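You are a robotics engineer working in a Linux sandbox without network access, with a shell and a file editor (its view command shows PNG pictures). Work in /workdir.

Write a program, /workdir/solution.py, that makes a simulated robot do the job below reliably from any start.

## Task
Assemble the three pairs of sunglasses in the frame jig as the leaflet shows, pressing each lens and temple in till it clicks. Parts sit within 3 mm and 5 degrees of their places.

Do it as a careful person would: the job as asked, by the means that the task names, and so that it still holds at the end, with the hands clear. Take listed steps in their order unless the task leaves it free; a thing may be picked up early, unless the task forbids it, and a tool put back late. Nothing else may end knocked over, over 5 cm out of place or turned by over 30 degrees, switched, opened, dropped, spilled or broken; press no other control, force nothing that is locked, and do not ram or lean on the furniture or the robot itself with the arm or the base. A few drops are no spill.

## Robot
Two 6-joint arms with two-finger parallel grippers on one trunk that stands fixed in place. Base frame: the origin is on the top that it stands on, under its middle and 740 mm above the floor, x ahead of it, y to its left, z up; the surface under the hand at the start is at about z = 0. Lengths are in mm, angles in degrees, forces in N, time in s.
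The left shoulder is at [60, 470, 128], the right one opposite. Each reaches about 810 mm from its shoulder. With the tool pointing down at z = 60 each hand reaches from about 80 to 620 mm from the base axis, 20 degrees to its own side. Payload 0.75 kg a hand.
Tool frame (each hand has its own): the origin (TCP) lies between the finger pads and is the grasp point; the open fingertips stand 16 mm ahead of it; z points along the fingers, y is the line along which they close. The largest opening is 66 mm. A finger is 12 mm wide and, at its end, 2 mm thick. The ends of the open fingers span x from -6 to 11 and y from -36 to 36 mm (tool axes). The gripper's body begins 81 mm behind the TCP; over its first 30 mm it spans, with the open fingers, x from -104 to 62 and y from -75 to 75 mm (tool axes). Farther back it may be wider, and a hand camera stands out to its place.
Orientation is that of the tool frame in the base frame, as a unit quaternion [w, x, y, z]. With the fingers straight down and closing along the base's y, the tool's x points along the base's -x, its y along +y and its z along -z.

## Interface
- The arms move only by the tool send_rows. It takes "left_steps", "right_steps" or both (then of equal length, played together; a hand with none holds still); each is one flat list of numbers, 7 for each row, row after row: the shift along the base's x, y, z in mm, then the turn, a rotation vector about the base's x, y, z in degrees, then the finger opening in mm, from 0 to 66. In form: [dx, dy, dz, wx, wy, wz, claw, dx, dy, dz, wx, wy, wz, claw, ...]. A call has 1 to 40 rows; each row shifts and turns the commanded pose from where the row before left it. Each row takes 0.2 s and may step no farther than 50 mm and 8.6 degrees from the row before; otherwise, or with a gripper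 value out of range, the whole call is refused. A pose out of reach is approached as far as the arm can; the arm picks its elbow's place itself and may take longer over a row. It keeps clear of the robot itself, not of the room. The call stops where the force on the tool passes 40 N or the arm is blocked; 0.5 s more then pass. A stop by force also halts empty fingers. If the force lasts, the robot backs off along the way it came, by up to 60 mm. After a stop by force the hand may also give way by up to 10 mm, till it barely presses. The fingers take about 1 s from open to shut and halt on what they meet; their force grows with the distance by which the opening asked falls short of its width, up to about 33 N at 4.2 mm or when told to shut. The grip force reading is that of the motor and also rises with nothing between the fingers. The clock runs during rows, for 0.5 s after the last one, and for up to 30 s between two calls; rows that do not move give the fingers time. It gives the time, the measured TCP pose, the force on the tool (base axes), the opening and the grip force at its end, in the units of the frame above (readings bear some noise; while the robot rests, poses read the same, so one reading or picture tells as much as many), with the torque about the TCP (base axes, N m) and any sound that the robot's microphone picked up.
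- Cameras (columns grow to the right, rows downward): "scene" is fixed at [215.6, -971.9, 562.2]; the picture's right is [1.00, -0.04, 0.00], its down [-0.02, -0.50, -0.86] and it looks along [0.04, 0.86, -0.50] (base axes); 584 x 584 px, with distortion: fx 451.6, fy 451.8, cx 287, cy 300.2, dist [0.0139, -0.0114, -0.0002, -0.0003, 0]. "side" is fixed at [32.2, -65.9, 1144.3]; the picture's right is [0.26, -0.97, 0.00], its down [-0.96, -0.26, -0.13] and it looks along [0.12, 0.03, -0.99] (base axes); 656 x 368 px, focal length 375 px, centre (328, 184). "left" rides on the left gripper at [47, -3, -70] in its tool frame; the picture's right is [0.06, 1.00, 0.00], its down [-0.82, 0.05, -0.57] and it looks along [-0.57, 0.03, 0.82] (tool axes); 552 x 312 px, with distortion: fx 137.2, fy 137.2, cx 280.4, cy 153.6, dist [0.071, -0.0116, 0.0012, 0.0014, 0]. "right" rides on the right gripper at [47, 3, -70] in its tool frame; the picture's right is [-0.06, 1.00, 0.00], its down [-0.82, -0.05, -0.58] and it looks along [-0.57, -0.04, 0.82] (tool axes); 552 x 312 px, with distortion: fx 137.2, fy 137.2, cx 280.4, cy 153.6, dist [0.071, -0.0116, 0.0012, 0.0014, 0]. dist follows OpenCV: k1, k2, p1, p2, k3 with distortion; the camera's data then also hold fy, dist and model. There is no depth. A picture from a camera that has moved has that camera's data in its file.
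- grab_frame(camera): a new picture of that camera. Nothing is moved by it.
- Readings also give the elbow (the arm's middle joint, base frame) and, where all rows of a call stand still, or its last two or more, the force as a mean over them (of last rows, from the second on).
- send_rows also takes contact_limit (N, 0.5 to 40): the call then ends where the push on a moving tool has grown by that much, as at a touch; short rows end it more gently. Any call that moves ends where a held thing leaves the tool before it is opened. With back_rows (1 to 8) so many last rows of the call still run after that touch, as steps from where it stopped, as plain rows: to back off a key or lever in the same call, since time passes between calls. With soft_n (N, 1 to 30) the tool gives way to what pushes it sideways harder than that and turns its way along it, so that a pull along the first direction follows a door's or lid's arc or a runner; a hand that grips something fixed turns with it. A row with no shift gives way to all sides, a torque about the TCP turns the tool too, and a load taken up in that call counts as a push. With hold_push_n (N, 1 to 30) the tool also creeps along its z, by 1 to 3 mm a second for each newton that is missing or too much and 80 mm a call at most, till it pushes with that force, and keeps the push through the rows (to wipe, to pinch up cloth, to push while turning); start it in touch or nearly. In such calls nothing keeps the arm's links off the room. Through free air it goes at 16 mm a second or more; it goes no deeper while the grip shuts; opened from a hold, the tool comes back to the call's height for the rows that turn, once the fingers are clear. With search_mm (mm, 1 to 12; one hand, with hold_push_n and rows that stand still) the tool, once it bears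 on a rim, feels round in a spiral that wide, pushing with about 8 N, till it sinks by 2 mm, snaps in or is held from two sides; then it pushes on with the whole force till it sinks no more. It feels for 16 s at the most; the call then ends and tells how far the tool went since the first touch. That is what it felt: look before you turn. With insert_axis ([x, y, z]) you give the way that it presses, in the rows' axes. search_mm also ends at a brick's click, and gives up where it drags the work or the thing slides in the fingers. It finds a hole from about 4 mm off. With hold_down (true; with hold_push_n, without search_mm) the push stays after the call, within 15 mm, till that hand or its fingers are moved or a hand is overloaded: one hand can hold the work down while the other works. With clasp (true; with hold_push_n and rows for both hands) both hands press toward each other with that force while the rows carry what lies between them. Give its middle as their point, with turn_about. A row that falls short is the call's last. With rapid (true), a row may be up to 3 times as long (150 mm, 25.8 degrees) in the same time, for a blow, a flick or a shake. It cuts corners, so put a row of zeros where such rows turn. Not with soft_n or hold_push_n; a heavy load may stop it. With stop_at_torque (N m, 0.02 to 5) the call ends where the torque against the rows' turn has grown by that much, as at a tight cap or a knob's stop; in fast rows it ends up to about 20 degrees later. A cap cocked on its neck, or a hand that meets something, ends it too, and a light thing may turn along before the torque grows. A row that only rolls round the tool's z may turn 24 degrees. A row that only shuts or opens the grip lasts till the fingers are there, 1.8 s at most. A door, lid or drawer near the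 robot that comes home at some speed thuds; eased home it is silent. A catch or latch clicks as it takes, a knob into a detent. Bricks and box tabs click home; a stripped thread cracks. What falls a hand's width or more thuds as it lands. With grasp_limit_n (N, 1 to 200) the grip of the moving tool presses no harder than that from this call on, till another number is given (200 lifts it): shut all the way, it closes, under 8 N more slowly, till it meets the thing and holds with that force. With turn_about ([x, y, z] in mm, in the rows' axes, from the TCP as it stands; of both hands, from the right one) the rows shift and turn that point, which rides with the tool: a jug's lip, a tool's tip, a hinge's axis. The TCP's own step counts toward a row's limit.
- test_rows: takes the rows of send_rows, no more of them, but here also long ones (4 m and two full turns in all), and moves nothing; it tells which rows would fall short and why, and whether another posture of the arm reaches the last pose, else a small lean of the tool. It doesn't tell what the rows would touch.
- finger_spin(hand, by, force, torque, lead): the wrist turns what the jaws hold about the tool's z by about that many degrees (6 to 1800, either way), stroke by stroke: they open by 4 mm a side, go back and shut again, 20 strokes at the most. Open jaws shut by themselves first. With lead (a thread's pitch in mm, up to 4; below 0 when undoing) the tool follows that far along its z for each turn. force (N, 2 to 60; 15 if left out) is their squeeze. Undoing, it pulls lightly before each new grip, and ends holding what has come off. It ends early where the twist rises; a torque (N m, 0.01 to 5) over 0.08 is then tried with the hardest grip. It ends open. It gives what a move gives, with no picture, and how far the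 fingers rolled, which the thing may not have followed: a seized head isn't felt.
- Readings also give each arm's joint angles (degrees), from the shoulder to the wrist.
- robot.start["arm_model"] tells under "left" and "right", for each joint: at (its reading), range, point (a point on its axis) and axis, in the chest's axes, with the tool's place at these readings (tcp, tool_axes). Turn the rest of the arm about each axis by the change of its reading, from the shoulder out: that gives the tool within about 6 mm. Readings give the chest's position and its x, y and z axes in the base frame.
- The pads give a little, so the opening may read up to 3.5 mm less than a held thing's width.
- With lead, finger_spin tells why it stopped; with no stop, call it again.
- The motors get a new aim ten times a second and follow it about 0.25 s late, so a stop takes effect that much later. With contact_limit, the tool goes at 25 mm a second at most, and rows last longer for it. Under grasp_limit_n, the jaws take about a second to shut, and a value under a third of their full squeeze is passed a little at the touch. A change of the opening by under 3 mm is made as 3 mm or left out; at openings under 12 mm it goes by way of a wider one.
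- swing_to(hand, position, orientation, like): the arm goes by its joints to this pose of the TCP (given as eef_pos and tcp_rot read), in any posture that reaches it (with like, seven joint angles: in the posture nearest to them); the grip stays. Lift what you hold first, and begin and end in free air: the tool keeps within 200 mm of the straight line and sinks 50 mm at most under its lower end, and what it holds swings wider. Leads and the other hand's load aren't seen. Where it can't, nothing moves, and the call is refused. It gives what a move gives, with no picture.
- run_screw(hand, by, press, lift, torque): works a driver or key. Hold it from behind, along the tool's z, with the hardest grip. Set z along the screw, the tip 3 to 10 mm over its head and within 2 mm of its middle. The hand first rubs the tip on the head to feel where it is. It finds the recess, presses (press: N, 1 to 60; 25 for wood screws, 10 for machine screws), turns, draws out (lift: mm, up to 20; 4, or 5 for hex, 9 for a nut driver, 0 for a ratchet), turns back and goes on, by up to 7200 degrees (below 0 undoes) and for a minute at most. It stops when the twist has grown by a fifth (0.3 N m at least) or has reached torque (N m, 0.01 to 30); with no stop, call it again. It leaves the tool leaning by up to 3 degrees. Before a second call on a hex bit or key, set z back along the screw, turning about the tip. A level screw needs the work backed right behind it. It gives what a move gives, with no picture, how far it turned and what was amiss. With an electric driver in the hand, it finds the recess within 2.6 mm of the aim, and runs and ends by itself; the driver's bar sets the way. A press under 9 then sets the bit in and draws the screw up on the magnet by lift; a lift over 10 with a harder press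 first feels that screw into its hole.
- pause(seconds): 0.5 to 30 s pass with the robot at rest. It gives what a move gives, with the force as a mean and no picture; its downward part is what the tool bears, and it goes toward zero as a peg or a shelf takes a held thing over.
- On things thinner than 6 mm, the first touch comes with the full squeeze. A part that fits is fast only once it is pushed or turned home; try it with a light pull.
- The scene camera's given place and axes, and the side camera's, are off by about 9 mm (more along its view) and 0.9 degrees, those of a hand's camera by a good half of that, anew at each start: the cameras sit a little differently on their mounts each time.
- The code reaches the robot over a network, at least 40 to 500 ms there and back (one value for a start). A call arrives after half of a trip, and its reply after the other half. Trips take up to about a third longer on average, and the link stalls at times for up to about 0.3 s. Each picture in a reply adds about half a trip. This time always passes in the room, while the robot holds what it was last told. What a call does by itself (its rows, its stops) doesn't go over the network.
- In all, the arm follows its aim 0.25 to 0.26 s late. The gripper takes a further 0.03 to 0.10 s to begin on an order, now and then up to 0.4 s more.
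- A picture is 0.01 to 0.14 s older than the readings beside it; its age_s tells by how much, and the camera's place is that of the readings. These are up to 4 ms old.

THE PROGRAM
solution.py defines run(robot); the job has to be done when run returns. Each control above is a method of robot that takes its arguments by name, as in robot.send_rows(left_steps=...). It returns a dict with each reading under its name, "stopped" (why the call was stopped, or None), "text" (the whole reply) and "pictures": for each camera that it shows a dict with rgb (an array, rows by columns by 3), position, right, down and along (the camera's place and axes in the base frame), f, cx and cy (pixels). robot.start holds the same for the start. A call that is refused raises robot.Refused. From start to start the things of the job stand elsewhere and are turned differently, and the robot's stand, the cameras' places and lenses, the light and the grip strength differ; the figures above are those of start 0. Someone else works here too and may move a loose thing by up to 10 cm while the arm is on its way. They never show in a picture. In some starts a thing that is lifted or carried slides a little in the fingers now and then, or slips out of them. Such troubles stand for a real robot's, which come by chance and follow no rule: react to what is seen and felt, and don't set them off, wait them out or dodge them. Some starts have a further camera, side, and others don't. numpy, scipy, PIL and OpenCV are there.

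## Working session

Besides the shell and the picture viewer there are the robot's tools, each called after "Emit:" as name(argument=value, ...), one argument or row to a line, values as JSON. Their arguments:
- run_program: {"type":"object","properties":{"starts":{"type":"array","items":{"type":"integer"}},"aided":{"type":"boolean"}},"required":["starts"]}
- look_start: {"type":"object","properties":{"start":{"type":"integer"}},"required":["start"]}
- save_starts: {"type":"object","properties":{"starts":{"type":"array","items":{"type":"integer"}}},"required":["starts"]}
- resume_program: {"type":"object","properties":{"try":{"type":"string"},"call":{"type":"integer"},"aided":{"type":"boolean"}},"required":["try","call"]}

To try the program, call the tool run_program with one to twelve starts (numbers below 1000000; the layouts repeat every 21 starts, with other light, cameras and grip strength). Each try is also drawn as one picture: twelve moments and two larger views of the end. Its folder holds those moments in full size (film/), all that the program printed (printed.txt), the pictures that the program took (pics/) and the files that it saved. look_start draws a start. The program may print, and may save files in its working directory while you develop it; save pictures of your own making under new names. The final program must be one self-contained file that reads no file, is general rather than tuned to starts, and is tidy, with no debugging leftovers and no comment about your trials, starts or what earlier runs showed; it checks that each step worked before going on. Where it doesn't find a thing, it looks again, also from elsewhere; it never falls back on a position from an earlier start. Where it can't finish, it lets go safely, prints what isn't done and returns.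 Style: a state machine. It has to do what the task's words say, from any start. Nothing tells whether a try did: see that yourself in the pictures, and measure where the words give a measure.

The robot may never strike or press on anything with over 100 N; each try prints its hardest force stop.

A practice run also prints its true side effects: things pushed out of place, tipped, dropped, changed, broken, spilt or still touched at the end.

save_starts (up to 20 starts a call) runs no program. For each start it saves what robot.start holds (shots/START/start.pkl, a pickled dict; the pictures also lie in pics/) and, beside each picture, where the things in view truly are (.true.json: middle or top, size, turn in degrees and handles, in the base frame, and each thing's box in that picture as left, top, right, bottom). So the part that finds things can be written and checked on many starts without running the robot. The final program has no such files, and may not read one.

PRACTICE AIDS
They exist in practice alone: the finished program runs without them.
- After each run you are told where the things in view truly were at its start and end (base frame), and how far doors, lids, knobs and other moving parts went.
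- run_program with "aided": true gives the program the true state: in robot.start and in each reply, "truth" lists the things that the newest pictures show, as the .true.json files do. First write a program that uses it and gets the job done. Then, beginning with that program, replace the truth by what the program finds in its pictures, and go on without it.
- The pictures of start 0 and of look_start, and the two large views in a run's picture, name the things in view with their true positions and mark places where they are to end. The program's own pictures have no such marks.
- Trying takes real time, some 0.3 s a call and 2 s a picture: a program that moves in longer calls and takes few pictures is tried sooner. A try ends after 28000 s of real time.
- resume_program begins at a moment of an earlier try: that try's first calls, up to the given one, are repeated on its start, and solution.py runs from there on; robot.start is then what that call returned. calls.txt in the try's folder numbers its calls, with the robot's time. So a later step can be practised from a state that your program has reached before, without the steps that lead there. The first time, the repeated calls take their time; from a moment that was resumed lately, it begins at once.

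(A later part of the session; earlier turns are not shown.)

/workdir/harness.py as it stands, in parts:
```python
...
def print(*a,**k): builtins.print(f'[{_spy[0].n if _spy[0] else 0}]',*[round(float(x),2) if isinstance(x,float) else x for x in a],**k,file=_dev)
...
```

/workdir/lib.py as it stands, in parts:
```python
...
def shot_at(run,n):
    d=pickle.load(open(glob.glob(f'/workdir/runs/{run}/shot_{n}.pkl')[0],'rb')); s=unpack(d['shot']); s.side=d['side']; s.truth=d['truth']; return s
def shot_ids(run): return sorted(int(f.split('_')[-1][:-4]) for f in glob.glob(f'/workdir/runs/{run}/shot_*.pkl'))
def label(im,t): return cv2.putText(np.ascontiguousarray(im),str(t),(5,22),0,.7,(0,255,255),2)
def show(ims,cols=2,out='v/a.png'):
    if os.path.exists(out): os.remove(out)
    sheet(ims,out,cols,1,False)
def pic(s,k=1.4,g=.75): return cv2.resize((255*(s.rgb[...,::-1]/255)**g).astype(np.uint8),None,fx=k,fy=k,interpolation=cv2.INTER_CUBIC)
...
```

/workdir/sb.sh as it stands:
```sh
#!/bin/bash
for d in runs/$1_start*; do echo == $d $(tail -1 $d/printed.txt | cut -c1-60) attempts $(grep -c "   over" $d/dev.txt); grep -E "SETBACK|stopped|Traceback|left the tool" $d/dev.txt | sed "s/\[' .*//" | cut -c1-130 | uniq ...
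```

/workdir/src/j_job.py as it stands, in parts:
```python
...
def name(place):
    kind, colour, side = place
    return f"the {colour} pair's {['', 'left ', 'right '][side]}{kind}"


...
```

Emit:
run_program(
  starts=[200,202,207,210,211,212,213,214,215,216,217,218],
  aided=true,
)

```text
start 200: the program ran to its end; ended at 1351 s after 858 calls; force stops 0; side effects: none; picture: runs/059_start200/film.png
truly, at the start (base frame, mm): black sunglass front middle [134.0, 172.0, 6.0], turned -56.0 degrees; brown sunglass front middle [363.0, 168.0, 18.0], turned -159.0 degrees; red sunglass front middle [358.0, 62.0, 18.0], turned 170.0 degrees; green left-hand lens middle [430.0, -143.0, 25.0], turned -90.0 degrees; green right-hand lens middle [430.0, -217.0, 25.0], turned -90.0 degrees; orange left-hand lens middle [278.0, -143.0, 25.0], turned -90.0 degrees; orange right-hand lens middle [278.0, -217.0, 25.0], turned -90.0 degrees; grey left-hand lens middle [354.0, -143.0, 25.0], turned -90.0 degrees; grey right-hand lens middle [354.0, -217.0, 25.0], turned -90.0 degrees; black left-hand plug-in temple middle [426.0, -393.0, 4.0], turned -100.0 degrees; black right-hand plug-in temple middle [513.0, -407.0, 4.0], turned -129.0 degrees; brown left-hand plug-in temple middle [141.0, -112.0, 4.0], turned -28.0 degrees; brown right-hand plug-in temple middle [142.0, -268.0, 3.0], turned -58.0 degrees; red left-hand plug-in temple middle [326.0, -456.0, 4.0], turned 79.0 degrees; red right-hand plug-in temple middle [486.0, -301.0, 7.0], turned -2.0 degrees; lens rest middle [355.0, -180.0, 12.0], turned -90.0 degrees
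truly, at the end (base frame, mm): black sunglass front middle [275.0, 19.0, 18.0], turned -90.0 degrees; brown sunglass front middle [356.0, 20.0, 18.0], turned -90.0 degrees; red sunglass front middle [435.0, 20.0, 18.0], turned -90.0 degrees; green left-hand lens middle [274.0, 54.0, 15.0], turned -91.0 degrees; green right-hand lens middle [274.0, -15.0, 15.0], turned -90.0 degrees; orange left-hand lens middle [355.0, 54.0, 15.0], turned -90.0 degrees; orange right-hand lens middle [355.0, -15.0, 15.0], turned -90.0 degrees; grey left-hand lens middle [434.0, 54.0, 15.0], turned -90.0 degrees; grey right-hand lens middle [434.0, -15.0, 15.0], turned -90.0 degrees; black left-hand plug-in temple middle [270.0, 80.0, 92.0], turned -90.0 degrees; black right-hand plug-in temple middle [270.0, -41.0, 92.0], turned -91.0 degrees; brown left-hand plug-in temple middle [351.0, 79.0, 92.0], turned -89.0 degrees; brown right-hand plug-in temple middle [351.0, -40.0, 92.0], turned -93.0 degrees; red left-hand plug-in temple middle [430.0, 80.0, 92.0], turned -91.0 degrees; red right-hand plug-in temple middle [430.0, -40.0, 92.0], turned -91.0 degrees; temple holder middle [375.0, -322.0, 17.0], turned -90.0 degrees
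filled 15 setbacks 0 t 1350.6

start 202: the program ran to its end; ended at 1690 s after 994 calls; force stops 0; side effects: none; picture: runs/059_start202/film.png
truly, at the start (base frame, mm): black sunglass front middle [475.0, 343.0, 17.0], turned 21.0 degrees; brown sunglass front middle [350.0, 21.0, 18.0], turned 17.0 degrees; red sunglass front middle [261.0, 323.0, 23.0], turned -65.0 degrees; green left-hand lens middle [411.0, -132.0, 25.0], turned -90.0 degrees; green right-hand lens middle [411.0, -206.0, 25.0], turned -90.0 degrees; orange left-hand lens middle [259.0, -132.0, 25.0], turned -90.0 degrees; orange right-hand lens middle [259.0, -205.0, 25.0], turned -90.0 degrees; grey left-hand lens middle [335.0, -132.0, 25.0], turned -90.0 degrees; grey right-hand lens middle [335.0, -206.0, 25.0], turned -90.0 degrees; black left-hand plug-in temple middle [494.0, 22.0, 11.0], turned 15.0 degrees; black right-hand plug-in temple middle [536.0, -304.0, 3.0], turned -149.0 degrees; brown left-hand plug-in temple middle [536.0, -380.0, 6.0], turned 42.0 degrees; brown right-hand plug-in temple middle [517.0, -145.0, 3.0], turned 151.0 degrees; red left-hand plug-in temple middle [372.0, -409.0, 4.0], turned 32.0 degrees; red right-hand plug-in temple middle [309.0, -412.0, 3.0], turned 42.0 degrees; lens rest middle [336.0, -169.0, 12.0], turned -90.0 degrees
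truly, at the end (base frame, mm): black sunglass front middle [276.0, 21.0, 18.0], turned -90.0 degrees; brown sunglass front middle [356.0, 20.0, 18.0], turned -90.0 degrees; red sunglass front middle [436.0, 20.0, 18.0], turned -90.0 degrees; green left-hand lens middle [275.0, 55.0, 15.0], turned -90.0 degrees; green right-hand lens middle [275.0, -14.0, 15.0], turned -90.0 degrees; orange left-hand lens middle [355.0, 54.0, 15.0], turned -90.0 degrees; orange right-hand lens middle [355.0, -15.0, 15.0], turned -91.0 degrees; grey left-hand lens middle [435.0, 54.0, 15.0], turned -91.0 degrees; grey right-hand lens middle [435.0, -15.0, 15.0], turned -90.0 degrees; black left-hand plug-in temple middle [271.0, 80.0, 92.0], turned -88.0 degrees; black right-hand plug-in temple middle [271.0, -40.0, 92.0], turned -90.0 degrees; brown left-hand plug-in temple middle [351.0, 80.0, 92.0], turned -89.0 degrees; brown right-hand plug-in temple middle [351.0, -40.0, 92.0], turned -91.0 degrees; red left-hand plug-in temple middle [431.0, 80.0, 92.0], turned -89.0 degrees; red right-hand plug-in temple middle [431.0, -41.0, 92.0], turned -89.0 degrees; temple holder middle [325.0, -328.0, 17.0], turned -98.0 degrees
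filled 15 setbacks 4 t 1689.5

start 207: the program ran to its end; ended at 2387 s after 1221 calls; force stops 2, the hardest at 42 N; side effects: none; picture: runs/059_start207/film.png
truly, at the start (base frame, mm): black sunglass front middle [230.0, 160.0, 21.0], turned -176.0 degrees; brown sunglass front middle [307.0, -10.0, 18.0], turned 48.0 degrees; red sunglass front middle [439.0, 5.0, 22.0], turned -90.0 degrees; green left-hand lens middle [418.0, -204.0, 25.0], turned -90.0 degrees; green right-hand lens middle [419.0, -278.0, 25.0], turned -90.0 degrees; orange left-hand lens middle [266.0, -205.0, 25.0], turned -90.0 degrees; orange right-hand lens middle [267.0, -279.0, 25.0], turned -90.0 degrees; grey left-hand lens middle [342.0, -205.0, 25.0], turned -90.0 degrees; grey right-hand lens middle [343.0, -278.0, 25.0], turned -90.0 degrees; black left-hand plug-in temple middle [354.0, -133.0, 4.0], turned 58.0 degrees; black right-hand plug-in temple middle [517.0, -310.0, 6.0], turned -121.0 degrees; brown left-hand plug-in temple middle [476.0, -108.0, 4.0], turned 138.0 degrees; brown right-hand plug-in temple middle [286.0, -487.0, 3.0], turned 25.0 degrees; red left-hand plug-in temple middle [193.0, -249.0, 4.0], turned -26.0 degrees; red right-hand plug-in temple middle [435.0, -401.0, 3.0], turned -48.0 degrees; temple holder middle [321.0, -387.0, 17.0], turned -93.0 degrees
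truly, at the end (base frame, mm): black sunglass front middle [275.0, -31.0, 18.0], turned -90.0 degrees; brown sunglass front middle [356.0, -29.0, 18.0], turned -90.0 degrees; red sunglass front middle [436.0, -31.0, 18.0], turned -90.0 degrees; green left-hand lens middle [274.0, 4.0, 15.0], turned -91.0 degrees; green right-hand lens middle [274.0, -65.0, 15.0], turned -90.0 degrees; orange left-hand lens middle [355.0, 5.0, 15.0], turned -90.0 degrees; orange right-hand lens middle [355.0, -64.0, 15.0], turned -90.0 degrees; grey left-hand lens middle [435.0, 4.0, 17.0], turned -90.0 degrees; grey right-hand lens middle [435.0, -65.0, 15.0], turned -89.0 degrees; black left-hand plug-in temple middle [271.0, 29.0, 92.0], turned -88.0 degrees; black right-hand plug-in temple middle [527.0, -305.0, 3.0], turned -156.0 degrees; brown left-hand plug-in temple middle [351.0, 30.0, 92.0], turned -88.0 degrees; brown right-hand plug-in temple middle [351.0, -89.0, 92.0], turned -91.0 degrees; red left-hand plug-in temple middle [431.0, 29.0, 92.0], turned -88.0 degrees; red right-hand plug-in temple middle [431.0, -91.0, 92.0], turned -89.0 degrees; temple holder middle [321.0, -387.0, 17.0], turned -93.0 degrees
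filled 13 setbacks 20 t 2387.3

start 210: the program ran to its end; ended at 1718 s after 1012 calls; force stops 1, the hardest at 40 N; side effects: none; picture: runs/059_start210/film.png
truly, at the start (base frame, mm): black sunglass front middle [256.0, 337.0, 16.0], turned 17.0 degrees; brown sunglass front middle [348.0, -28.0, 22.0], turned 28.0 degrees; red sunglass front middle [319.0, 95.0, 24.0], turned -21.0 degrees; green left-hand lens middle [430.0, -143.0, 25.0], turned -90.0 degrees; green right-hand lens middle [430.0, -217.0, 25.0], turned -90.0 degrees; orange left-hand lens middle [278.0, -143.0, 25.0], turned -90.0 degrees; orange right-hand lens middle [278.0, -217.0, 25.0], turned -90.0 degrees; grey left-hand lens middle [354.0, -143.0, 25.0], turned -90.0 degrees; grey right-hand lens middle [354.0, -217.0, 25.0], turned -90.0 degrees; black left-hand plug-in temple middle [110.0, -263.0, 4.0], turned -69.0 degrees; black right-hand plug-in temple middle [515.0, -427.0, 3.0], turned -87.0 degrees; brown left-hand plug-in temple middle [589.0, -312.0, 4.0], turned -61.0 degrees; brown right-hand plug-in temple middle [192.0, -120.0, 3.0], turned -80.0 degrees; red left-hand plug-in temple middle [267.0, -455.0, 4.0], turned -86.0 degrees; red right-hand plug-in temple middle [486.0, -351.0, 4.0], turned -19.0 degrees; sunglasses leaflet middle [595.0, 40.0, 133.0], turned -89.0 degrees
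truly, at the end (base frame, mm): black sunglass front middle [275.0, 19.0, 18.0], turned -90.0 degrees; brown sunglass front middle [355.0, 20.0, 18.0], turned -90.0 degrees; red sunglass front middle [436.0, 20.0, 18.0], turned -90.0 degrees; green left-hand lens middle [275.0, 54.0, 15.0], turned -90.0 degrees; green right-hand lens middle [274.0, -15.0, 15.0], turned -90.0 degrees; orange left-hand lens middle [354.0, 54.0, 15.0], turned -90.0 degrees; orange right-hand lens middle [354.0, -15.0, 15.0], turned -89.0 degrees; grey left-hand lens middle [435.0, 55.0, 15.0], turned -90.0 degrees; grey right-hand lens middle [435.0, -15.0, 15.0], turned -90.0 degrees; black left-hand plug-in temple middle [271.0, 80.0, 92.0], turned -90.0 degrees; black right-hand plug-in temple middle [270.0, -41.0, 92.0], turned -90.0 degrees; brown left-hand plug-in temple middle [350.0, 80.0, 92.0], turned -91.0 degrees; brown right-hand plug-in temple middle [350.0, -40.0, 92.0], turned -90.0 degrees; red left-hand plug-in temple middle [431.0, 80.0, 92.0], turned -88.0 degrees; red right-hand plug-in temple middle [431.0, -40.0, 92.0], turned -90.0 degrees; new felt wheel middle [305.0, 540.0, 10.0], turned -90.0 degrees
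filled 15 setbacks 0 t 1717.5

start 211: the program ran to its end; ended at 1357 s after 841 calls; force stops 0; side effects: none; picture: runs/059_start211/film.png
truly, at the start (base frame, mm): black sunglass front middle [201.0, 43.0, 6.0], turned -98.0 degrees; brown sunglass front middle [230.0, 237.0, 10.0], turned 113.0 degrees; red sunglass front middle [322.0, 81.0, 21.0], turned -89.0 degrees; green left-hand lens middle [430.0, -193.0, 25.0], turned -90.0 degrees; green right-hand lens middle [430.0, -267.0, 25.0], turned -90.0 degrees; orange left-hand lens middle [278.0, -193.0, 25.0], turned -90.0 degrees; orange right-hand lens middle [278.0, -267.0, 25.0], turned -90.0 degrees; grey left-hand lens middle [354.0, -193.0, 25.0], turned -90.0 degrees; grey right-hand lens middle [354.0, -267.0, 25.0], turned -90.0 degrees; black left-hand plug-in temple middle [288.0, -459.0, 4.0], turned 37.0 degrees; black right-hand plug-in temple middle [606.0, -361.0, 3.0], turned 133.0 degrees; brown left-hand plug-in temple middle [220.0, -390.0, 4.0], turned 110.0 degrees; brown right-hand plug-in temple middle [283.0, -483.0, 2.0], turned -93.0 degrees; red left-hand plug-in temple middle [231.0, -100.0, 7.0], turned -68.0 degrees; red right-hand plug-in temple middle [94.0, -134.0, 3.0], turned -56.0 degrees; cotton mop middle [415.0, 440.0, 9.0], turned -90.0 degrees
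truly, at the end (base frame, mm): black sunglass front middle [275.0, -30.0, 18.0], turned -90.0 degrees; brown sunglass front middle [356.0, -30.0, 18.0], turned -90.0 degrees; red sunglass front middle [435.0, -30.0, 18.0], turned -90.0 degrees; green left-hand lens middle [274.0, 4.0, 15.0], turned -90.0 degrees; green right-hand lens middle [275.0, -65.0, 15.0], turned -90.0 degrees; orange left-hand lens middle [355.0, 4.0, 15.0], turned -90.0 degrees; orange right-hand lens middle [355.0, -65.0, 15.0], turned -90.0 degrees; grey left-hand lens middle [434.0, 5.0, 15.0], turned -90.0 degrees; grey right-hand lens middle [434.0, -65.0, 15.0], turned -89.0 degrees; black left-hand plug-in temple middle [270.0, 29.0, 92.0], turned -88.0 degrees; black right-hand plug-in temple middle [271.0, -90.0, 92.0], turned -91.0 degrees; brown left-hand plug-in temple middle [351.0, 29.0, 92.0], turned -89.0 degrees; brown right-hand plug-in temple middle [351.0, -91.0, 92.0], turned -90.0 degrees; red left-hand plug-in temple middle [430.0, 30.0, 92.0], turned -88.0 degrees; red right-hand plug-in temple middle [431.0, -91.0, 92.0], turned -90.0 degrees; temple holder middle [375.0, -372.0, 17.0], turned -90.0 degrees
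filled 15 setbacks 1 t 1357.1

start 212: the program ran to its end; ended at 1441 s after 861 calls; force stops 0; side effects: none; picture: runs/059_start212/film.png
truly, at the start (base frame, mm): black sunglass front middle [339.0, 246.0, 24.0], turned 82.0 degrees; brown sunglass front middle [469.0, 316.0, 16.0], turned 171.0 degrees; red sunglass front middle [376.0, -41.0, 23.0], turned -165.0 degrees; green left-hand lens middle [430.0, -143.0, 25.0], turned -90.0 degrees; green right-hand lens middle [430.0, -217.0, 25.0], turned -90.0 degrees; orange left-hand lens middle [278.0, -143.0, 25.0], turned -90.0 degrees; orange right-hand lens middle [278.0, -217.0, 25.0], turned -90.0 degrees; grey left-hand lens middle [354.0, -143.0, 25.0], turned -90.0 degrees; grey right-hand lens middle [354.0, -217.0, 25.0], turned -90.0 degrees; black left-hand plug-in temple middle [352.0, -419.0, 3.0], turned 145.0 degrees; black right-hand plug-in temple middle [311.0, -377.0, 3.0], turned -112.0 degrees; brown left-hand plug-in temple middle [515.0, -276.0, 4.0], turned -60.0 degrees; brown right-hand plug-in temple middle [222.0, -85.0, 3.0], turned 177.0 degrees; red left-hand plug-in temple middle [609.0, -347.0, 4.0], turned -68.0 degrees; red right-hand plug-in temple middle [164.0, -319.0, 3.0], turned -150.0 degrees; temple holder middle [375.0, -322.0, 17.0], turned -90.0 degrees
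truly, at the end (base frame, mm): black sunglass front middle [276.0, 20.0, 18.0], turned -90.0 degrees; brown sunglass front middle [355.0, 20.0, 18.0], turned -90.0 degrees; red sunglass front middle [435.0, 20.0, 18.0], turned -90.0 degrees; green left-hand lens middle [275.0, 55.0, 15.0], turned -89.0 degrees; green right-hand lens middle [275.0, -15.0, 15.0], turned -91.0 degrees; orange left-hand lens middle [354.0, 54.0, 15.0], turned -90.0 degrees; orange right-hand lens middle [354.0, -15.0, 15.0], turned -90.0 degrees; grey left-hand lens middle [434.0, 54.0, 15.0], turned -90.0 degrees; grey right-hand lens middle [435.0, -15.0, 15.0], turned -90.0 degrees; black left-hand plug-in temple middle [271.0, 81.0, 92.0], turned -91.0 degrees; black right-hand plug-in temple middle [271.0, -40.0, 92.0], turned -92.0 degrees; brown left-hand plug-in temple middle [351.0, 80.0, 92.0], turned -90.0 degrees; brown right-hand plug-in temple middle [350.0, -40.0, 92.0], turned -91.0 degrees; red left-hand plug-in temple middle [430.0, 79.0, 92.0], turned -88.0 degrees; red right-hand plug-in temple middle [431.0, -40.0, 92.0], turned -91.0 degrees; temple holder middle [375.0, -322.0, 17.0], turned -90.0 degrees
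filled 15 setbacks 0 t 1440.7

start 213: the program ran to its end; ended at 1394 s after 873 calls; force stops 1, the hardest at 47 N; side effects: none; picture: runs/059_start213/film.png
truly, at the start (base frame, mm): black sunglass front middle [311.0, -17.0, 18.0], turned 175.0 degrees; brown sunglass front middle [328.0, 274.0, 23.0], turned -180.0 degrees; red sunglass front middle [293.0, 81.0, 24.0], turned 179.0 degrees; green left-hand lens middle [397.0, -138.0, 25.0], turned -85.0 degrees; green right-hand lens middle [404.0, -211.0, 25.0], turned -85.0 degrees; orange left-hand lens middle [246.0, -151.0, 25.0], turned -85.0 degrees; orange right-hand lens middle [253.0, -225.0, 25.0], turned -85.0 degrees; grey left-hand lens middle [322.0, -145.0, 25.0], turned -85.0 degrees; grey right-hand lens middle [328.0, -218.0, 25.0], turned -85.0 degrees; black left-hand plug-in temple middle [156.0, -301.0, 4.0], turned 64.0 degrees; black right-hand plug-in temple middle [413.0, -449.0, 3.0], turned 115.0 degrees; brown left-hand plug-in temple middle [552.0, -243.0, 4.0], turned -117.0 degrees; brown right-hand plug-in temple middle [393.0, -455.0, 12.0], turned 124.0 degrees; red left-hand plug-in temple middle [585.0, -316.0, 4.0], turned -30.0 degrees; red right-hand plug-in temple middle [552.0, -384.0, 3.0], turned 179.0 degrees; cotton mop middle [415.0, 490.0, 9.0], turned -90.0 degrees
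truly, at the end (base frame, mm): black sunglass front middle [275.0, 19.0, 18.0], turned -90.0 degrees; brown sunglass front middle [355.0, 20.0, 18.0], turned -90.0 degrees; red sunglass front middle [435.0, 20.0, 18.0], turned -90.0 degrees; green left-hand lens middle [274.0, 54.0, 15.0], turned -90.0 degrees; green right-hand lens middle [274.0, -15.0, 15.0], turned -90.0 degrees; orange left-hand lens middle [354.0, 54.0, 15.0], turned -90.0 degrees; orange right-hand lens middle [355.0, -15.0, 15.0], turned -90.0 degrees; grey left-hand lens middle [434.0, 55.0, 15.0], turned -90.0 degrees; grey right-hand lens middle [434.0, -14.0, 15.0], turned -90.0 degrees; black left-hand plug-in temple middle [270.0, 79.0, 92.0], turned -89.0 degrees; black right-hand plug-in temple middle [270.0, -41.0, 92.0], turned -89.0 degrees; brown left-hand plug-in temple middle [350.0, 80.0, 92.0], turned -90.0 degrees; brown right-hand plug-in temple middle [351.0, -40.0, 92.0], turned -90.0 degrees; red left-hand plug-in temple middle [430.0, 80.0, 92.0], turned -90.0 degrees; red right-hand plug-in temple middle [430.0, -40.0, 92.0], turned -90.0 degrees; temple holder middle [375.0, -322.0, 17.0], turned -90.0 degrees
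filled 15 setbacks 0 t 1394.5

start 214: the program ran to its end; ended at 1406 s after 819 calls; force stops 0; side effects: none; picture: runs/059_start214/film.png
truly, at the start (base frame, mm): black sunglass front middle [331.0, 19.0, 18.0], turned -156.0 degrees; brown sunglass front middle [352.0, 169.0, 23.0], turned 139.0 degrees; red sunglass front middle [112.0, 248.0, 15.0], turned 152.0 degrees; green left-hand lens middle [430.0, -143.0, 25.0], turned -90.0 degrees; green right-hand lens middle [430.0, -217.0, 25.0], turned -90.0 degrees; orange left-hand lens middle [278.0, -143.0, 25.0], turned -90.0 degrees; orange right-hand lens middle [278.0, -217.0, 25.0], turned -90.0 degrees; grey left-hand lens middle [354.0, -143.0, 25.0], turned -90.0 degrees; grey right-hand lens middle [354.0, -217.0, 25.0], turned -90.0 degrees; black left-hand plug-in temple middle [547.0, -368.0, 4.0], turned 100.0 degrees; black right-hand plug-in temple middle [346.0, -448.0, 3.0], turned -85.0 degrees; brown left-hand plug-in temple middle [129.0, -111.0, 4.0], turned -60.0 degrees; brown right-hand plug-in temple middle [209.0, -317.0, 3.0], turned -45.0 degrees; red left-hand plug-in temple middle [111.0, -290.0, 4.0], turned 72.0 degrees; red right-hand plug-in temple middle [192.0, -365.0, 3.0], turned 150.0 degrees; cotton mop middle [415.0, 490.0, 9.0], turned -90.0 degrees
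truly, at the end (base frame, mm): black sunglass front middle [276.0, 20.0, 18.0], turned -90.0 degrees; brown sunglass front middle [356.0, 20.0, 18.0], turned -90.0 degrees; red sunglass front middle [435.0, 20.0, 18.0], turned -90.0 degrees; green left-hand lens middle [275.0, 55.0, 15.0], turned -90.0 degrees; green right-hand lens middle [275.0, -15.0, 15.0], turned -90.0 degrees; orange left-hand lens middle [355.0, 54.0, 15.0], turned -90.0 degrees; orange right-hand lens middle [355.0, -15.0, 15.0], turned -90.0 degrees; grey left-hand lens middle [434.0, 54.0, 15.0], turned -90.0 degrees; grey right-hand lens middle [434.0, -15.0, 15.0], turned -90.0 degrees; black left-hand plug-in temple middle [271.0, 80.0, 92.0], turned -88.0 degrees; black right-hand plug-in temple middle [271.0, -41.0, 92.0], turned -88.0 degrees; brown left-hand plug-in temple middle [351.0, 79.0, 92.0], turned -89.0 degrees; brown right-hand plug-in temple middle [351.0, -40.0, 92.0], turned -91.0 degrees; red left-hand plug-in temple middle [430.0, 80.0, 92.0], turned -90.0 degrees; red right-hand plug-in temple middle [430.0, -40.0, 92.0], turned -91.0 degrees; new felt wheel middle [305.0, 540.0, 10.0], turned -90.0 degrees
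filled 15 setbacks 0 t 1405.8

start 215: the program ran to its end; ended at 1743 s after 961 calls; force stops 0; side effects: none; picture: runs/059_start215/film.png
truly, at the start (base frame, mm): black sunglass front middle [331.0, 372.0, 19.0], turned 114.0 degrees; brown sunglass front middle [182.0, 87.0, 13.0], turned -161.0 degrees; red sunglass front middle [235.0, 339.0, 21.0], turned 125.0 degrees; green left-hand lens middle [427.0, -148.0, 25.0], turned -90.0 degrees; green right-hand lens middle [427.0, -221.0, 25.0], turned -90.0 degrees; orange left-hand lens middle [275.0, -148.0, 25.0], turned -90.0 degrees; orange right-hand lens middle [275.0, -222.0, 25.0], turned -90.0 degrees; grey left-hand lens middle [351.0, -148.0, 25.0], turned -90.0 degrees; grey right-hand lens middle [351.0, -221.0, 25.0], turned -90.0 degrees; black left-hand plug-in temple middle [568.0, -267.0, 4.0], turned -78.0 degrees; black right-hand plug-in temple middle [268.0, -391.0, 3.0], turned 67.0 degrees; brown left-hand plug-in temple middle [195.0, -121.0, 4.0], turned -38.0 degrees; brown right-hand plug-in temple middle [477.0, -401.0, 3.0], turned -112.0 degrees; red left-hand plug-in temple middle [105.0, -278.0, 4.0], turned -89.0 degrees; red right-hand plug-in temple middle [278.0, -445.0, 5.0], turned 122.0 degrees; temple holder middle [375.0, -322.0, 17.0], turned -90.0 degrees
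truly, at the end (base frame, mm): black sunglass front middle [275.0, 19.0, 18.0], turned -90.0 degrees; brown sunglass front middle [355.0, 19.0, 18.0], turned -90.0 degrees; red sunglass front middle [435.0, 20.0, 18.0], turned -90.0 degrees; green left-hand lens middle [274.0, 54.0, 15.0], turned -91.0 degrees; green right-hand lens middle [274.0, -15.0, 15.0], turned -90.0 degrees; orange left-hand lens middle [354.0, 54.0, 15.0], turned -90.0 degrees; orange right-hand lens middle [354.0, -15.0, 15.0], turned -90.0 degrees; grey left-hand lens middle [434.0, 55.0, 15.0], turned -90.0 degrees; grey right-hand lens middle [434.0, -14.0, 15.0], turned -90.0 degrees; black left-hand plug-in temple middle [271.0, 79.0, 92.0], turned -89.0 degrees; black right-hand plug-in temple middle [270.0, -40.0, 92.0], turned -92.0 degrees; brown left-hand plug-in temple middle [350.0, 80.0, 92.0], turned -91.0 degrees; brown right-hand plug-in temple middle [351.0, -41.0, 92.0], turned -90.0 degrees; red left-hand plug-in temple middle [430.0, 81.0, 92.0], turned -90.0 degrees; red right-hand plug-in temple middle [430.0, -40.0, 92.0], turned -91.0 degrees; temple holder middle [375.0, -322.0, 17.0], turned -90.0 degrees
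filled 15 setbacks 1 t 1742.9

start 216: the program ran to its end; ended at 1686 s after 909 calls; force stops 0; side effects: none; picture: runs/059_start216/film.png
truly, at the start (base frame, mm): black sunglass front middle [376.0, 14.0, 18.0], turned 58.0 degrees; brown sunglass front middle [363.0, 322.0, 23.0], turned 101.0 degrees; red sunglass front middle [202.0, 273.0, 6.0], turned 121.0 degrees; green left-hand lens middle [430.0, -143.0, 25.0], turned -90.0 degrees; green right-hand lens middle [430.0, -217.0, 25.0], turned -90.0 degrees; orange left-hand lens middle [278.0, -143.0, 25.0], turned -90.0 degrees; orange right-hand lens middle [278.0, -217.0, 25.0], turned -90.0 degrees; grey left-hand lens middle [354.0, -143.0, 25.0], turned -90.0 degrees; grey right-hand lens middle [354.0, -217.0, 25.0], turned -90.0 degrees; black left-hand plug-in temple middle [170.0, -191.0, 4.0], turned 175.0 degrees; black right-hand plug-in temple middle [454.0, -418.0, 3.0], turned -148.0 degrees; brown left-hand plug-in temple middle [282.0, -417.0, 5.0], turned 9.0 degrees; brown right-hand plug-in temple middle [520.0, -269.0, 2.0], turned 30.0 degrees; red left-hand plug-in temple middle [539.0, -265.0, 5.0], turned -29.0 degrees; red right-hand plug-in temple middle [205.0, -348.0, 5.0], turned 64.0 degrees; temple holder middle [375.0, -322.0, 17.0], turned -90.0 degrees
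truly, at the end (base frame, mm): black sunglass front middle [276.0, 19.0, 18.0], turned -90.0 degrees; brown sunglass front middle [355.0, 20.0, 18.0], turned -90.0 degrees; red sunglass front middle [436.0, 20.0, 18.0], turned -90.0 degrees; green left-hand lens middle [275.0, 54.0, 15.0], turned -90.0 degrees; green right-hand lens middle [275.0, -15.0, 15.0], turned -90.0 degrees; orange left-hand lens middle [355.0, 55.0, 15.0], turned -90.0 degrees; orange right-hand lens middle [355.0, -15.0, 15.0], turned -89.0 degrees; grey left-hand lens middle [435.0, 54.0, 15.0], turned -90.0 degrees; grey right-hand lens middle [435.0, -15.0, 15.0], turned -90.0 degrees; black left-hand plug-in temple middle [271.0, 80.0, 92.0], turned -91.0 degrees; black right-hand plug-in temple middle [271.0, -40.0, 92.0], turned -92.0 degrees; brown left-hand plug-in temple middle [351.0, 80.0, 92.0], turned -90.0 degrees; brown right-hand plug-in temple middle [351.0, -40.0, 92.0], turned -91.0 degrees; red left-hand plug-in temple middle [430.0, 80.0, 92.0], turned -90.0 degrees; red right-hand plug-in temple middle [431.0, -40.0, 92.0], turned -90.0 degrees; temple holder middle [375.0, -322.0, 17.0], turned -90.0 degrees
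filled 15 setbacks 1 t 1685.8

start 217: the program ran to its end; ended at 1558 s after 935 calls; force stops 0; side effects: none; picture: runs/059_start217/film.png
truly, at the start (base frame, mm): black sunglass front middle [320.0, 26.0, 18.0], turned 41.0 degrees; brown sunglass front middle [430.0, 201.0, 24.0], turned 114.0 degrees; red sunglass front middle [208.0, 217.0, 15.0], turned -30.0 degrees; green left-hand lens middle [419.0, -127.0, 25.0], turned -90.0 degrees; green right-hand lens middle [419.0, -201.0, 25.0], turned -90.0 degrees; orange left-hand lens middle [267.0, -127.0, 25.0], turned -90.0 degrees; orange right-hand lens middle [267.0, -201.0, 25.0], turned -90.0 degrees; grey left-hand lens middle [343.0, -127.0, 25.0], turned -90.0 degrees; grey right-hand lens middle [343.0, -201.0, 25.0], turned -90.0 degrees; black left-hand plug-in temple middle [515.0, -259.0, 4.0], turned 166.0 degrees; black right-hand plug-in temple middle [436.0, -417.0, 3.0], turned 38.0 degrees; brown left-hand plug-in temple middle [195.0, -76.0, 8.0], turned -58.0 degrees; brown right-hand plug-in temple middle [541.0, -322.0, 4.0], turned 177.0 degrees; red left-hand plug-in temple middle [212.0, -417.0, 4.0], turned -175.0 degrees; red right-hand plug-in temple middle [113.0, -227.0, 3.0], turned 2.0 degrees; lens rest middle [344.0, -164.0, 12.0], turned -90.0 degrees
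truly, at the end (base frame, mm): black sunglass front middle [276.0, 19.0, 18.0], turned -90.0 degrees; brown sunglass front middle [355.0, 20.0, 18.0], turned -90.0 degrees; red sunglass front middle [435.0, 19.0, 18.0], turned -90.0 degrees; green left-hand lens middle [275.0, 54.0, 15.0], turned -90.0 degrees; green right-hand lens middle [275.0, -15.0, 15.0], turned -90.0 degrees; orange left-hand lens middle [354.0, 54.0, 15.0], turned -90.0 degrees; orange right-hand lens middle [354.0, -15.0, 15.0], turned -90.0 degrees; grey left-hand lens middle [434.0, 54.0, 15.0], turned -90.0 degrees; grey right-hand lens middle [434.0, -15.0, 15.0], turned -90.0 degrees; black left-hand plug-in temple middle [271.0, 79.0, 92.0], turned -88.0 degrees; black right-hand plug-in temple middle [271.0, -40.0, 92.0], turned -91.0 degrees; brown left-hand plug-in temple middle [350.0, 80.0, 92.0], turned -90.0 degrees; brown right-hand plug-in temple middle [350.0, -41.0, 92.0], turned -90.0 degrees; red left-hand plug-in temple middle [430.0, 80.0, 92.0], turned -90.0 degrees; red right-hand plug-in temple middle [430.0, -41.0, 92.0], turned -91.0 degrees; temple holder middle [375.0, -322.0, 17.0], turned -90.0 degrees
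filled 15 setbacks 3 t 1558.3

start 218: the program ran to its end; ended at 1653 s after 903 calls; force stops 0; side effects: none; picture: runs/059_start218/film.png
truly, at the start (base frame, mm): black sunglass front middle [202.0, 19.0, 13.0], turned 75.0 degrees; brown sunglass front middle [372.0, 183.0, 12.0], turned 176.0 degrees; red sunglass front middle [397.0, 66.0, 22.0], turned -172.0 degrees; green left-hand lens middle [386.0, -135.0, 25.0], turned -92.0 degrees; green right-hand lens middle [384.0, -209.0, 25.0], turned -92.0 degrees; orange left-hand lens middle [234.0, -131.0, 25.0], turned -92.0 degrees; orange right-hand lens middle [232.0, -204.0, 25.0], turned -92.0 degrees; grey left-hand lens middle [310.0, -133.0, 25.0], turned -92.0 degrees; grey right-hand lens middle [308.0, -207.0, 25.0], turned -92.0 degrees; black left-hand plug-in temple middle [492.0, -336.0, 6.0], turned 115.0 degrees; black right-hand plug-in temple middle [494.0, -269.0, 3.0], turned -15.0 degrees; brown left-hand plug-in temple middle [392.0, -422.0, 4.0], turned -105.0 degrees; brown right-hand plug-in temple middle [366.0, -308.0, 38.0], turned 53.0 degrees; red left-hand plug-in temple middle [199.0, -368.0, 4.0], turned 27.0 degrees; red right-hand plug-in temple middle [456.0, -367.0, 2.0], turned 159.0 degrees; lens rest middle [309.0, -170.0, 12.0], turned -92.0 degrees
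truly, at the end (base frame, mm): black sunglass front middle [275.0, 19.0, 18.0], turned -90.0 degrees; brown sunglass front middle [356.0, 20.0, 18.0], turned -90.0 degrees; red sunglass front middle [436.0, 20.0, 18.0], turned -90.0 degrees; green left-hand lens middle [275.0, 54.0, 15.0], turned -90.0 degrees; green right-hand lens middle [275.0, -15.0, 15.0], turned -90.0 degrees; orange left-hand lens middle [355.0, 55.0, 15.0], turned -90.0 degrees; orange right-hand lens middle [355.0, -15.0, 15.0], turned -89.0 degrees; grey left-hand lens middle [435.0, 55.0, 15.0], turned -90.0 degrees; grey right-hand lens middle [435.0, -14.0, 15.0], turned -89.0 degrees; black left-hand plug-in temple middle [271.0, 79.0, 92.0], turned -90.0 degrees; black right-hand plug-in temple middle [271.0, -40.0, 92.0], turned -91.0 degrees; brown left-hand plug-in temple middle [351.0, 80.0, 92.0], turned -90.0 degrees; brown right-hand plug-in temple middle [351.0, -40.0, 92.0], turned -90.0 degrees; red left-hand plug-in temple middle [431.0, 81.0, 92.0], turned -90.0 degrees; red right-hand plug-in temple middle [431.0, -39.0, 92.0], turned -92.0 degrees; temple holder middle [375.0, -322.0, 17.0], turned -90.0 degrees
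filled 15 setbacks 0 t 1652.8
```

```bash
cd /workdir && ./sb.sh 059 | cut -c1-170; cat rng.sh
```

```text
== runs/059_start200 filled 15 setbacks 0 t 1350.6 attempts 12
== runs/059_start202 filled 15 setbacks 4 t 1689.5 attempts 9
1 [312] SETBACK the right arm cannot be steered finely enough 
1 [532]    >> t=894.2 stopped in row 3 (right hand): the held thing left the tool; the commanded pose is now the measured one
1 [532] SETBACK the right arm was stopped on its way (stopped in row 3 (right hand): the held thing left the tool; the commanded pos
1 [691]    >> t=1186.1 stopped in row 1 (left hand): the held thing left the tool; the commanded pose is now the measured one
1 [691] SETBACK the left arm was stopped on its way (stopped in row 1 (left hand): the held thing left the tool; the commanded pose 
1 [813]    >> t=1395.2 stopped in row 10 (right hand): the held thing left the tool; the commanded pose is now the measured one
1 [813] SETBACK the right arm was stopped on its way (stopped in row 10 (right hand): the held thing left the tool; the commanded po
1 [994] Setbacks on the way: the right arm cannot be steered finely enough; the right arm was stopped on its way (stopped in row 3 (
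== runs/059_start207 filled 13 setbacks 20 t 2387.3 attempts 5
1 [288]    >> t=573.7 stopped in row 3 (right hand): the force on the tool passed its limit at 42 N (the readings are from after the
1 [291] SETBACK a lens does not click 
1 [309]    >> t=615.0 stopped in row 1 (left hand): the force on the tool passed its limit at 40 N (the readings are from after the 
1 [312] SETBACK the fingers did not get hold of a lens 
1 [325] SETBACK the red pair's left lens cannot be gripped 
8 [345] SETBACK the fingers did not get hold of a lens 
1 [766] SETBACK a lens is no longer where it was 
6 [789] SETBACK the fingers did not get hold of a lens 
1 [970]    >> t=1937.2 stopped in row 6 (right hand): the held thing left the tool; the commanded pose is now the measured one
1 [970] SETBACK the right arm was stopped on its way (stopped in row 6 (right hand): the held thing left the tool; the commanded pos
1 [1216]    >> t=2379.9 stopped in row 6 (right hand): the held thing left the tool; the commanded pose is now the measured one
1 [1216] SETBACK the right arm was stopped on its way (stopped in row 6 (right hand): the held thing left the tool; the commanded po
1 [1221] Setbacks on the way: a lens does not click; the fingers did not get hold of a lens; the red pair's left lens cannot be grip
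== runs/059_start210 filled 15 setbacks 0 t 1717.5 attempts 14
1 [381]    >> t=679.1 heard: snap|stopped in row 3 (right hand): the force on the tool passed its limit at 40 N (the readings are fr
== runs/059_start211 filled 15 setbacks 1 t 1357.1 attempts 9
1 [246] SETBACK the fingers did not get hold of a front 
== runs/059_start212 filled 15 setbacks 0 t 1440.7 attempts 14
== runs/059_start213 filled 15 setbacks 0 t 1394.5 attempts 12
1 [667]    >> t=1088.1 stopped in row 1 (right hand): the force on the tool passed its limit at 47 N (the readings are from after th
== runs/059_start214 filled 15 setbacks 0 t 1405.8 attempts 10
== runs/059_start215 filled 15 setbacks 1 t 1742.9 attempts 11
1 [307] SETBACK the right arm cannot be steered finely enough 
== runs/059_start216 filled 15 setbacks 1 t 1685.8 attempts 12
1 [740]    >> t=1347.4 stopped in row 16 (right hand): the held thing left the tool; the commanded pose is now the measured one
1 [740] SETBACK the right arm was stopped on its way (stopped in row 16 (right hand): the held thing left the tool; the commanded po
1 [909] Setbacks on the way: the right arm was stopped on its way (stopped in row 16 (right hand): the held thing left the tool; the
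== runs/059_start217 filled 15 setbacks 3 t 1558.3 attempts 13
1 [256]    >> t=503.1 stopped in row 9 (left hand): the held thing left the tool; the commanded pose is now the measured one
1 [256] SETBACK the left arm was stopped on its way (stopped in row 9 (left hand): the held thing left the tool; the commanded pose 
1 [273] SETBACK a front is no longer where it was 
1 [723]    >> t=1247.2 stopped in row 6 (right hand): the held thing left the tool; the commanded pose is now the measured one
1 [723] SETBACK the right arm was stopped on its way (stopped in row 6 (right hand): the held thing left the tool; the commanded pos
1 [935] Setbacks on the way: the left arm was stopped on its way (stopped in row 9 (left hand): the held thing left the tool; the co
== runs/059_start218 filled 15 setbacks 0 t 1652.8 attempts 12
rng () 
{ 
    awk -F'[][]' -v a=$2 -v b=$3 '$2>=a && $2<=b' runs/$1/dev.txt | grep -vE "\] (CHOOSE|PLAN) " | cut -c1-${4:-200}
}
ov () 
{ 
    grep -E "   for |inspect|instead|known|spotted|INJECT|SEARCH|SETBACK|DONE" runs/$1/dev.txt | awk -F'[][]' -v a=$2 -v b=$3 '$2>=a && $2<=b' | sed 's/ cost.*//; s/ \[[0-9, ]*\] / /; s/  */ /g' | cut -c1-120
}
```

```bash
cd /workdir && . ./rng.sh; rng 059_start207 250 372 190
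```

```text
[251]    sunk [-0.14  0.17 -0.27]
[251]    down [ 0.14 -0.17  0.27] 17.77
[252]    shut 34.7
[254]    in hand 254 0.94 0.85 45 34.7 [ 1.89 -0.04 -0.01 -0.1  -1.64 -1.98]
[254] LAY_IN t 520.9 cpu 66.25
[256]    in hand 256 1.0 1.0 22 34.7 [ 0.47  0.09 -0.11  0.05 -0.14 -0.38]
[258]    in hand 258 1.0 1.0 14 34.7 [ 0.05  0.1   0.05  0.26  0.21 -0.44]
[258]    front 258 0.88 114 [-0.84  0.74  0.26  0.05 -0.04 -0.1 ]
[259]    descend [ 0.67 -1.11 -0.36] [-0.05 -0.04 -0.28] 1.15
[263]    sunk [-0.45 -0.29 -2.06]
[263]    laid [ 0.45  0.29  4.35 -0.14  0.36  0.09] 4.15
[266] PRESS t 538.7 cpu 66.51
[268]    descend [0.69 0.25 0.5 ] [-0.09 -0.06 -0.22] 0.93
[270]    F 4 [ 0.02 -0.7  -0.16] [0.5, 0.8, 5.8] False
[271]    F 8 [ 0.03 -2.16 -0.29] [3.9, 1.9, 9.7] False
[272]    F 12 [ 0.02 -2.17 -0.59] [9.0, 6.9, 16.1] False
[273]    F 16 [ 0.04 -2.22 -0.67] [11.8, 10.8, 19.3] False
[274]    F 20 [ 0.02 -2.3  -0.76] [16.7, 14.7, 22.2] False
[275]    F 24 [-0.07 -2.42 -0.71] [18.5, 19.1, 25.2] False
[279]    descend [ 0.95 -0.43 -0.68] [-0.1  -0.08  0.06] 1.61
[281]    F 4 [ 0.43 -0.47 -0.35] [4.7, 5.6, 7.6] False
[282]    F 8 [ 0.46 -0.49 -0.51] [8.5, 7.6, 13.8] False
[283]    F 12 [ 0.46 -0.58 -0.6 ] [2.7, 2.4, 13.6] False
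[284]    F 16 [ 0.46 -0.58 -0.7 ] [15.1, 16.1, 19.0] False
[285]    F 20 [ 0.36 -0.59 -0.8 ] [9.3, 8.7, 18.6] False
[286]    F 24 [ 0.23 -0.8  -0.79] [7.3, 9.2, 20.0] False
[287]    F 28 [ 0.02 -1.02 -0.9 ] [16.1, 18.0, 24.7] False
[288]    >> t=573.7 stopped in row 3 (right hand): the force on the tool passed its limit at 42 N (the readings are from after the stop); the commanded pose is now the measured one
[291] SETBACK a lens does not click ['  File "solution.py", line 1811, in run', '    state = state()']
[291] RECOVER t 576.7 cpu 66.77
[293] INSPECT t 579.9 cpu 66.78
[302]    inspect red lens 1 [296, 298, 300, 302] 0.43 [78.21 30.29 18.06] moved 6.78
[302]    known 0.56 0.06 -1
[302]    for the red pair's left lens : assemble red lens 1 [78.21 30.29 18.06] left cost 1.9 open 47.3 [-1.2   6.73 15.51] [-0.   -0.41 -0.91] []
[302] PICK t 593.3 cpu 71.85
[306]    hover 306 0.82 51 [-0.67 -1.79 -0.06  0.27 -0.01 -1.32]
[307]    descend [-0.21 -0.29 -0.82] [ 0.1   0.25 -0.34] 2.45
[308]    down [ 1.78 -0.62  3.85] 1.81
[309]    >> t=615.0 stopped in row 1 (left hand): the force on the tool passed its limit at 40 N (the readings are from after the stop); the commanded pose is now the measured one
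[309]    shut 20.7
[312] SETBACK the fingers did not get hold of a lens ['  File "solution.py", line 1811, in run', '    state = state()']
[312] RECOVER t 621.2 cpu 72.36
[314] INSPECT t 623.9 cpu 72.38
[325]    inspect red lens 1 [319, 321, 323, 325] 0.5 [83.24 36.1  17.17] moved 9.53
[325]    known 0.54 0.11 1
[325] SETBACK the red pair's left lens cannot be gripped ['  File "solution.py", line 1811, in run', '    state = state()']
[325] RECOVER t 641.1 cpu 78.19
[327] INSPECT t 649.6 cpu 78.22
[335]    inspect red lens 1 [329, 331, 333, 335] 0.42 [83.27 36.76 18.02] moved 1.08
[335]    known 0.51 0.17 -1
[335]    for the red pair's left lens : assemble red lens 1 [83.27 36.76 18.02] left cost 1.9 open 47.3 [-1.2   6.73 15.51] [-0.   -0.41 -0.91] []
[335] PICK t 667.5 cpu 83.48
[339]    hover 339 0.73 53 [-0.52 -1.57  1.42  0.16 -0.01 -0.68]
[340]    descend [-0.93  0.46  1.31] [-0.06 -0.13 -0.51] 1.66
[341]    down [ 0.85 -0.53  3.98] 1.38
[342]    shut 31.3
[345] SETBACK the fingers did not get hold of a lens ['  File "solution.py", line 1811, in run', '    state = state()']
[345] RECOVER t 698.7 cpu 84.0
[347] INSPECT t 701.4 cpu 84.01
[357]    inspect red lens 1 [351, 353, 355, 357] 0.45 [77.99 36.03 20.18] moved 4.89
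[357]    known 0.59 0.3 -1
[357]    for the brown pair's left lens : assemble brown lens 1 [ -88.08 -176.63   26.01] right cost 0.52 open 47.3 [-1.2 -3.6 16.4] [ 0. -0. -1.] []
[357] PICK t 728.7 cpu 89.24
[359]    hover 359 0.99 53 [ 0.09  1.23 -0.79  0.64  0.27  0.45]
[360]    descend [-0.31  0.69  1.28] [ 0.03 -0.03  0.08] 2.61
[366]    sunk [-0.99 -0.58 -0.06]
[366]    down [0.99 0.58 0.06] 17.18
[367]    shut 34.7
[369]    in hand 369 0.94 0.87 38 34.7 [ 0.45  0.04  0.81  1.08 -1.34 -1.78]
[369] LAY_IN t 752.5 cpu 89.72
[371]    in hand 371 0.97 0.97 20 34.7 [ 0.38  0.22 -0.34  0.51  0.74 -0.31]
```

```bash
cd /workdir && cat > t96.py <<'EOF'
from lib import *
import sys
run=sys.argv[1]; name=sys.argv[2]; a,b=int(sys.argv[3]),int(sys.argv[4]); last=None
for n in shot_ids(run):
    if a<=n<=b:
        s=shot_at(run,n)
        v=[(t['name'][:10],t['centre'],t['yaw'],t.get('tilt'),t.get('foot_top_z')) for t in s.truth if any(t['name'].startswith(x) for x in name.split(','))]
        if v!=last: print(n,s.side,v)
        last=v
EOF
python t96.py 059_start207 'grey left,red sun' 245 1221; python - <<'EOF'
import os; os.chdir('/workdir')
exec(open('lib.py').read())
run='059_start207'
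ids=[n for n in shot_ids(run) if 256<=n<=306]; print(ids)
show([label(pic(shot_at(run,n),1.3),n) for n in [258,278,291,296,298,300,302,306] if n in ids],2)
EOF
```

```text
245 right [('red sungla', [436.0, -30.0, 18.0], -90.0, 0, [12.0, 24.0]), ('grey left-', [342.0, -205.0, 25.0], -90.0, 0, [23.0, 27.0])]
254 right [('red sungla', [436.0, -30.0, 18.0], -90.0, 0, [12.0, 24.0]), ('grey left-', [344.0, -203.0, 55.0], -88.0, 0, [53.0, 57.0])]
256 right [('red sungla', [436.0, -30.0, 18.0], -90.0, 0, [12.0, 24.0]), ('grey left-', [434.0, 5.0, 88.0], -88.0, 0, [86.0, 90.0])]
258 right [('red sungla', [436.0, -30.0, 18.0], -90.0, 0, [12.0, 24.0]), ('grey left-', [436.0, 4.0, 48.0], -89.0, 0, [46.0, 50.0])]
278 right [('red sungla', [435.0, -31.0, 18.0], -90.0, 0, [12.0, 24.0]), ('grey left-', [434.0, -2.0, 18.0], -89.0, 11, [12.0, 25.0])]
291 right [('red sungla', [435.0, -31.0, 18.0], -90.0, 0, [12.0, 24.0]), ('grey left-', [433.0, -1.0, 18.0], -91.0, 10, [11.0, 25.0])]
319 right [('red sungla', [435.0, -30.0, 18.0], -90.0, 0, [12.0, 24.0]), ('grey left-', [438.0, 5.0, 17.0], -89.0, 12, [12.0, 23.0])]
351 right [('red sungla', [435.0, -30.0, 18.0], -90.0, 0, [12.0, 24.0]), ('grey left-', [434.0, 5.0, 17.0], -90.0, 0, [15.0, 18.0])]
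475 right [('red sungla', [435.0, -30.0, 18.0], -90.0, 0, [12.0, 24.0]), ('grey left-', [434.0, 4.0, 17.0], -90.0, 0, [15.0, 18.0])]
599 right [('red sungla', [436.0, -31.0, 18.0], -90.0, 0, [12.0, 24.0]), ('grey left-', [435.0, 4.0, 17.0], -90.0, 0, [15.0, 18.0])]
756 right [('red sungla', [436.0, -30.0, 18.0], -90.0, 0, [12.0, 24.0]), ('grey left-', [435.0, 4.0, 17.0], -90.0, 0, [15.0, 18.0])]
821 right [('red sungla', [435.0, -31.0, 18.0], -90.0, 0, [12.0, 24.0]), ('grey left-', [434.0, 4.0, 17.0], -90.0, 0, [15.0, 18.0])]
880 right [('red sungla', [435.0, -30.0, 18.0], -90.0, 0, [12.0, 24.0]), ('grey left-', [434.0, 5.0, 17.0], -90.0, 0, [15.0, 18.0])]
932 right [('red sungla', [436.0, -31.0, 18.0], -90.0, 0, [12.0, 24.0]), ('grey left-', [435.0, 4.0, 17.0], -90.0, 0, [15.0, 18.0])]
1014 right [('red sungla', [436.0, -30.0, 18.0], -90.0, 0, [12.0, 24.0]), ('grey left-', [435.0, 4.0, 17.0], -90.0, 0, [15.0, 18.0])]
1172 right [('red sungla', [436.0, -31.0, 18.0], -90.0, 0, [12.0, 24.0]), ('grey left-', [435.0, 4.0, 17.0], -90.0, 0, [15.0, 18.0])]
[256, 258, 278, 291, 296, 298, 300, 302, 306]
```

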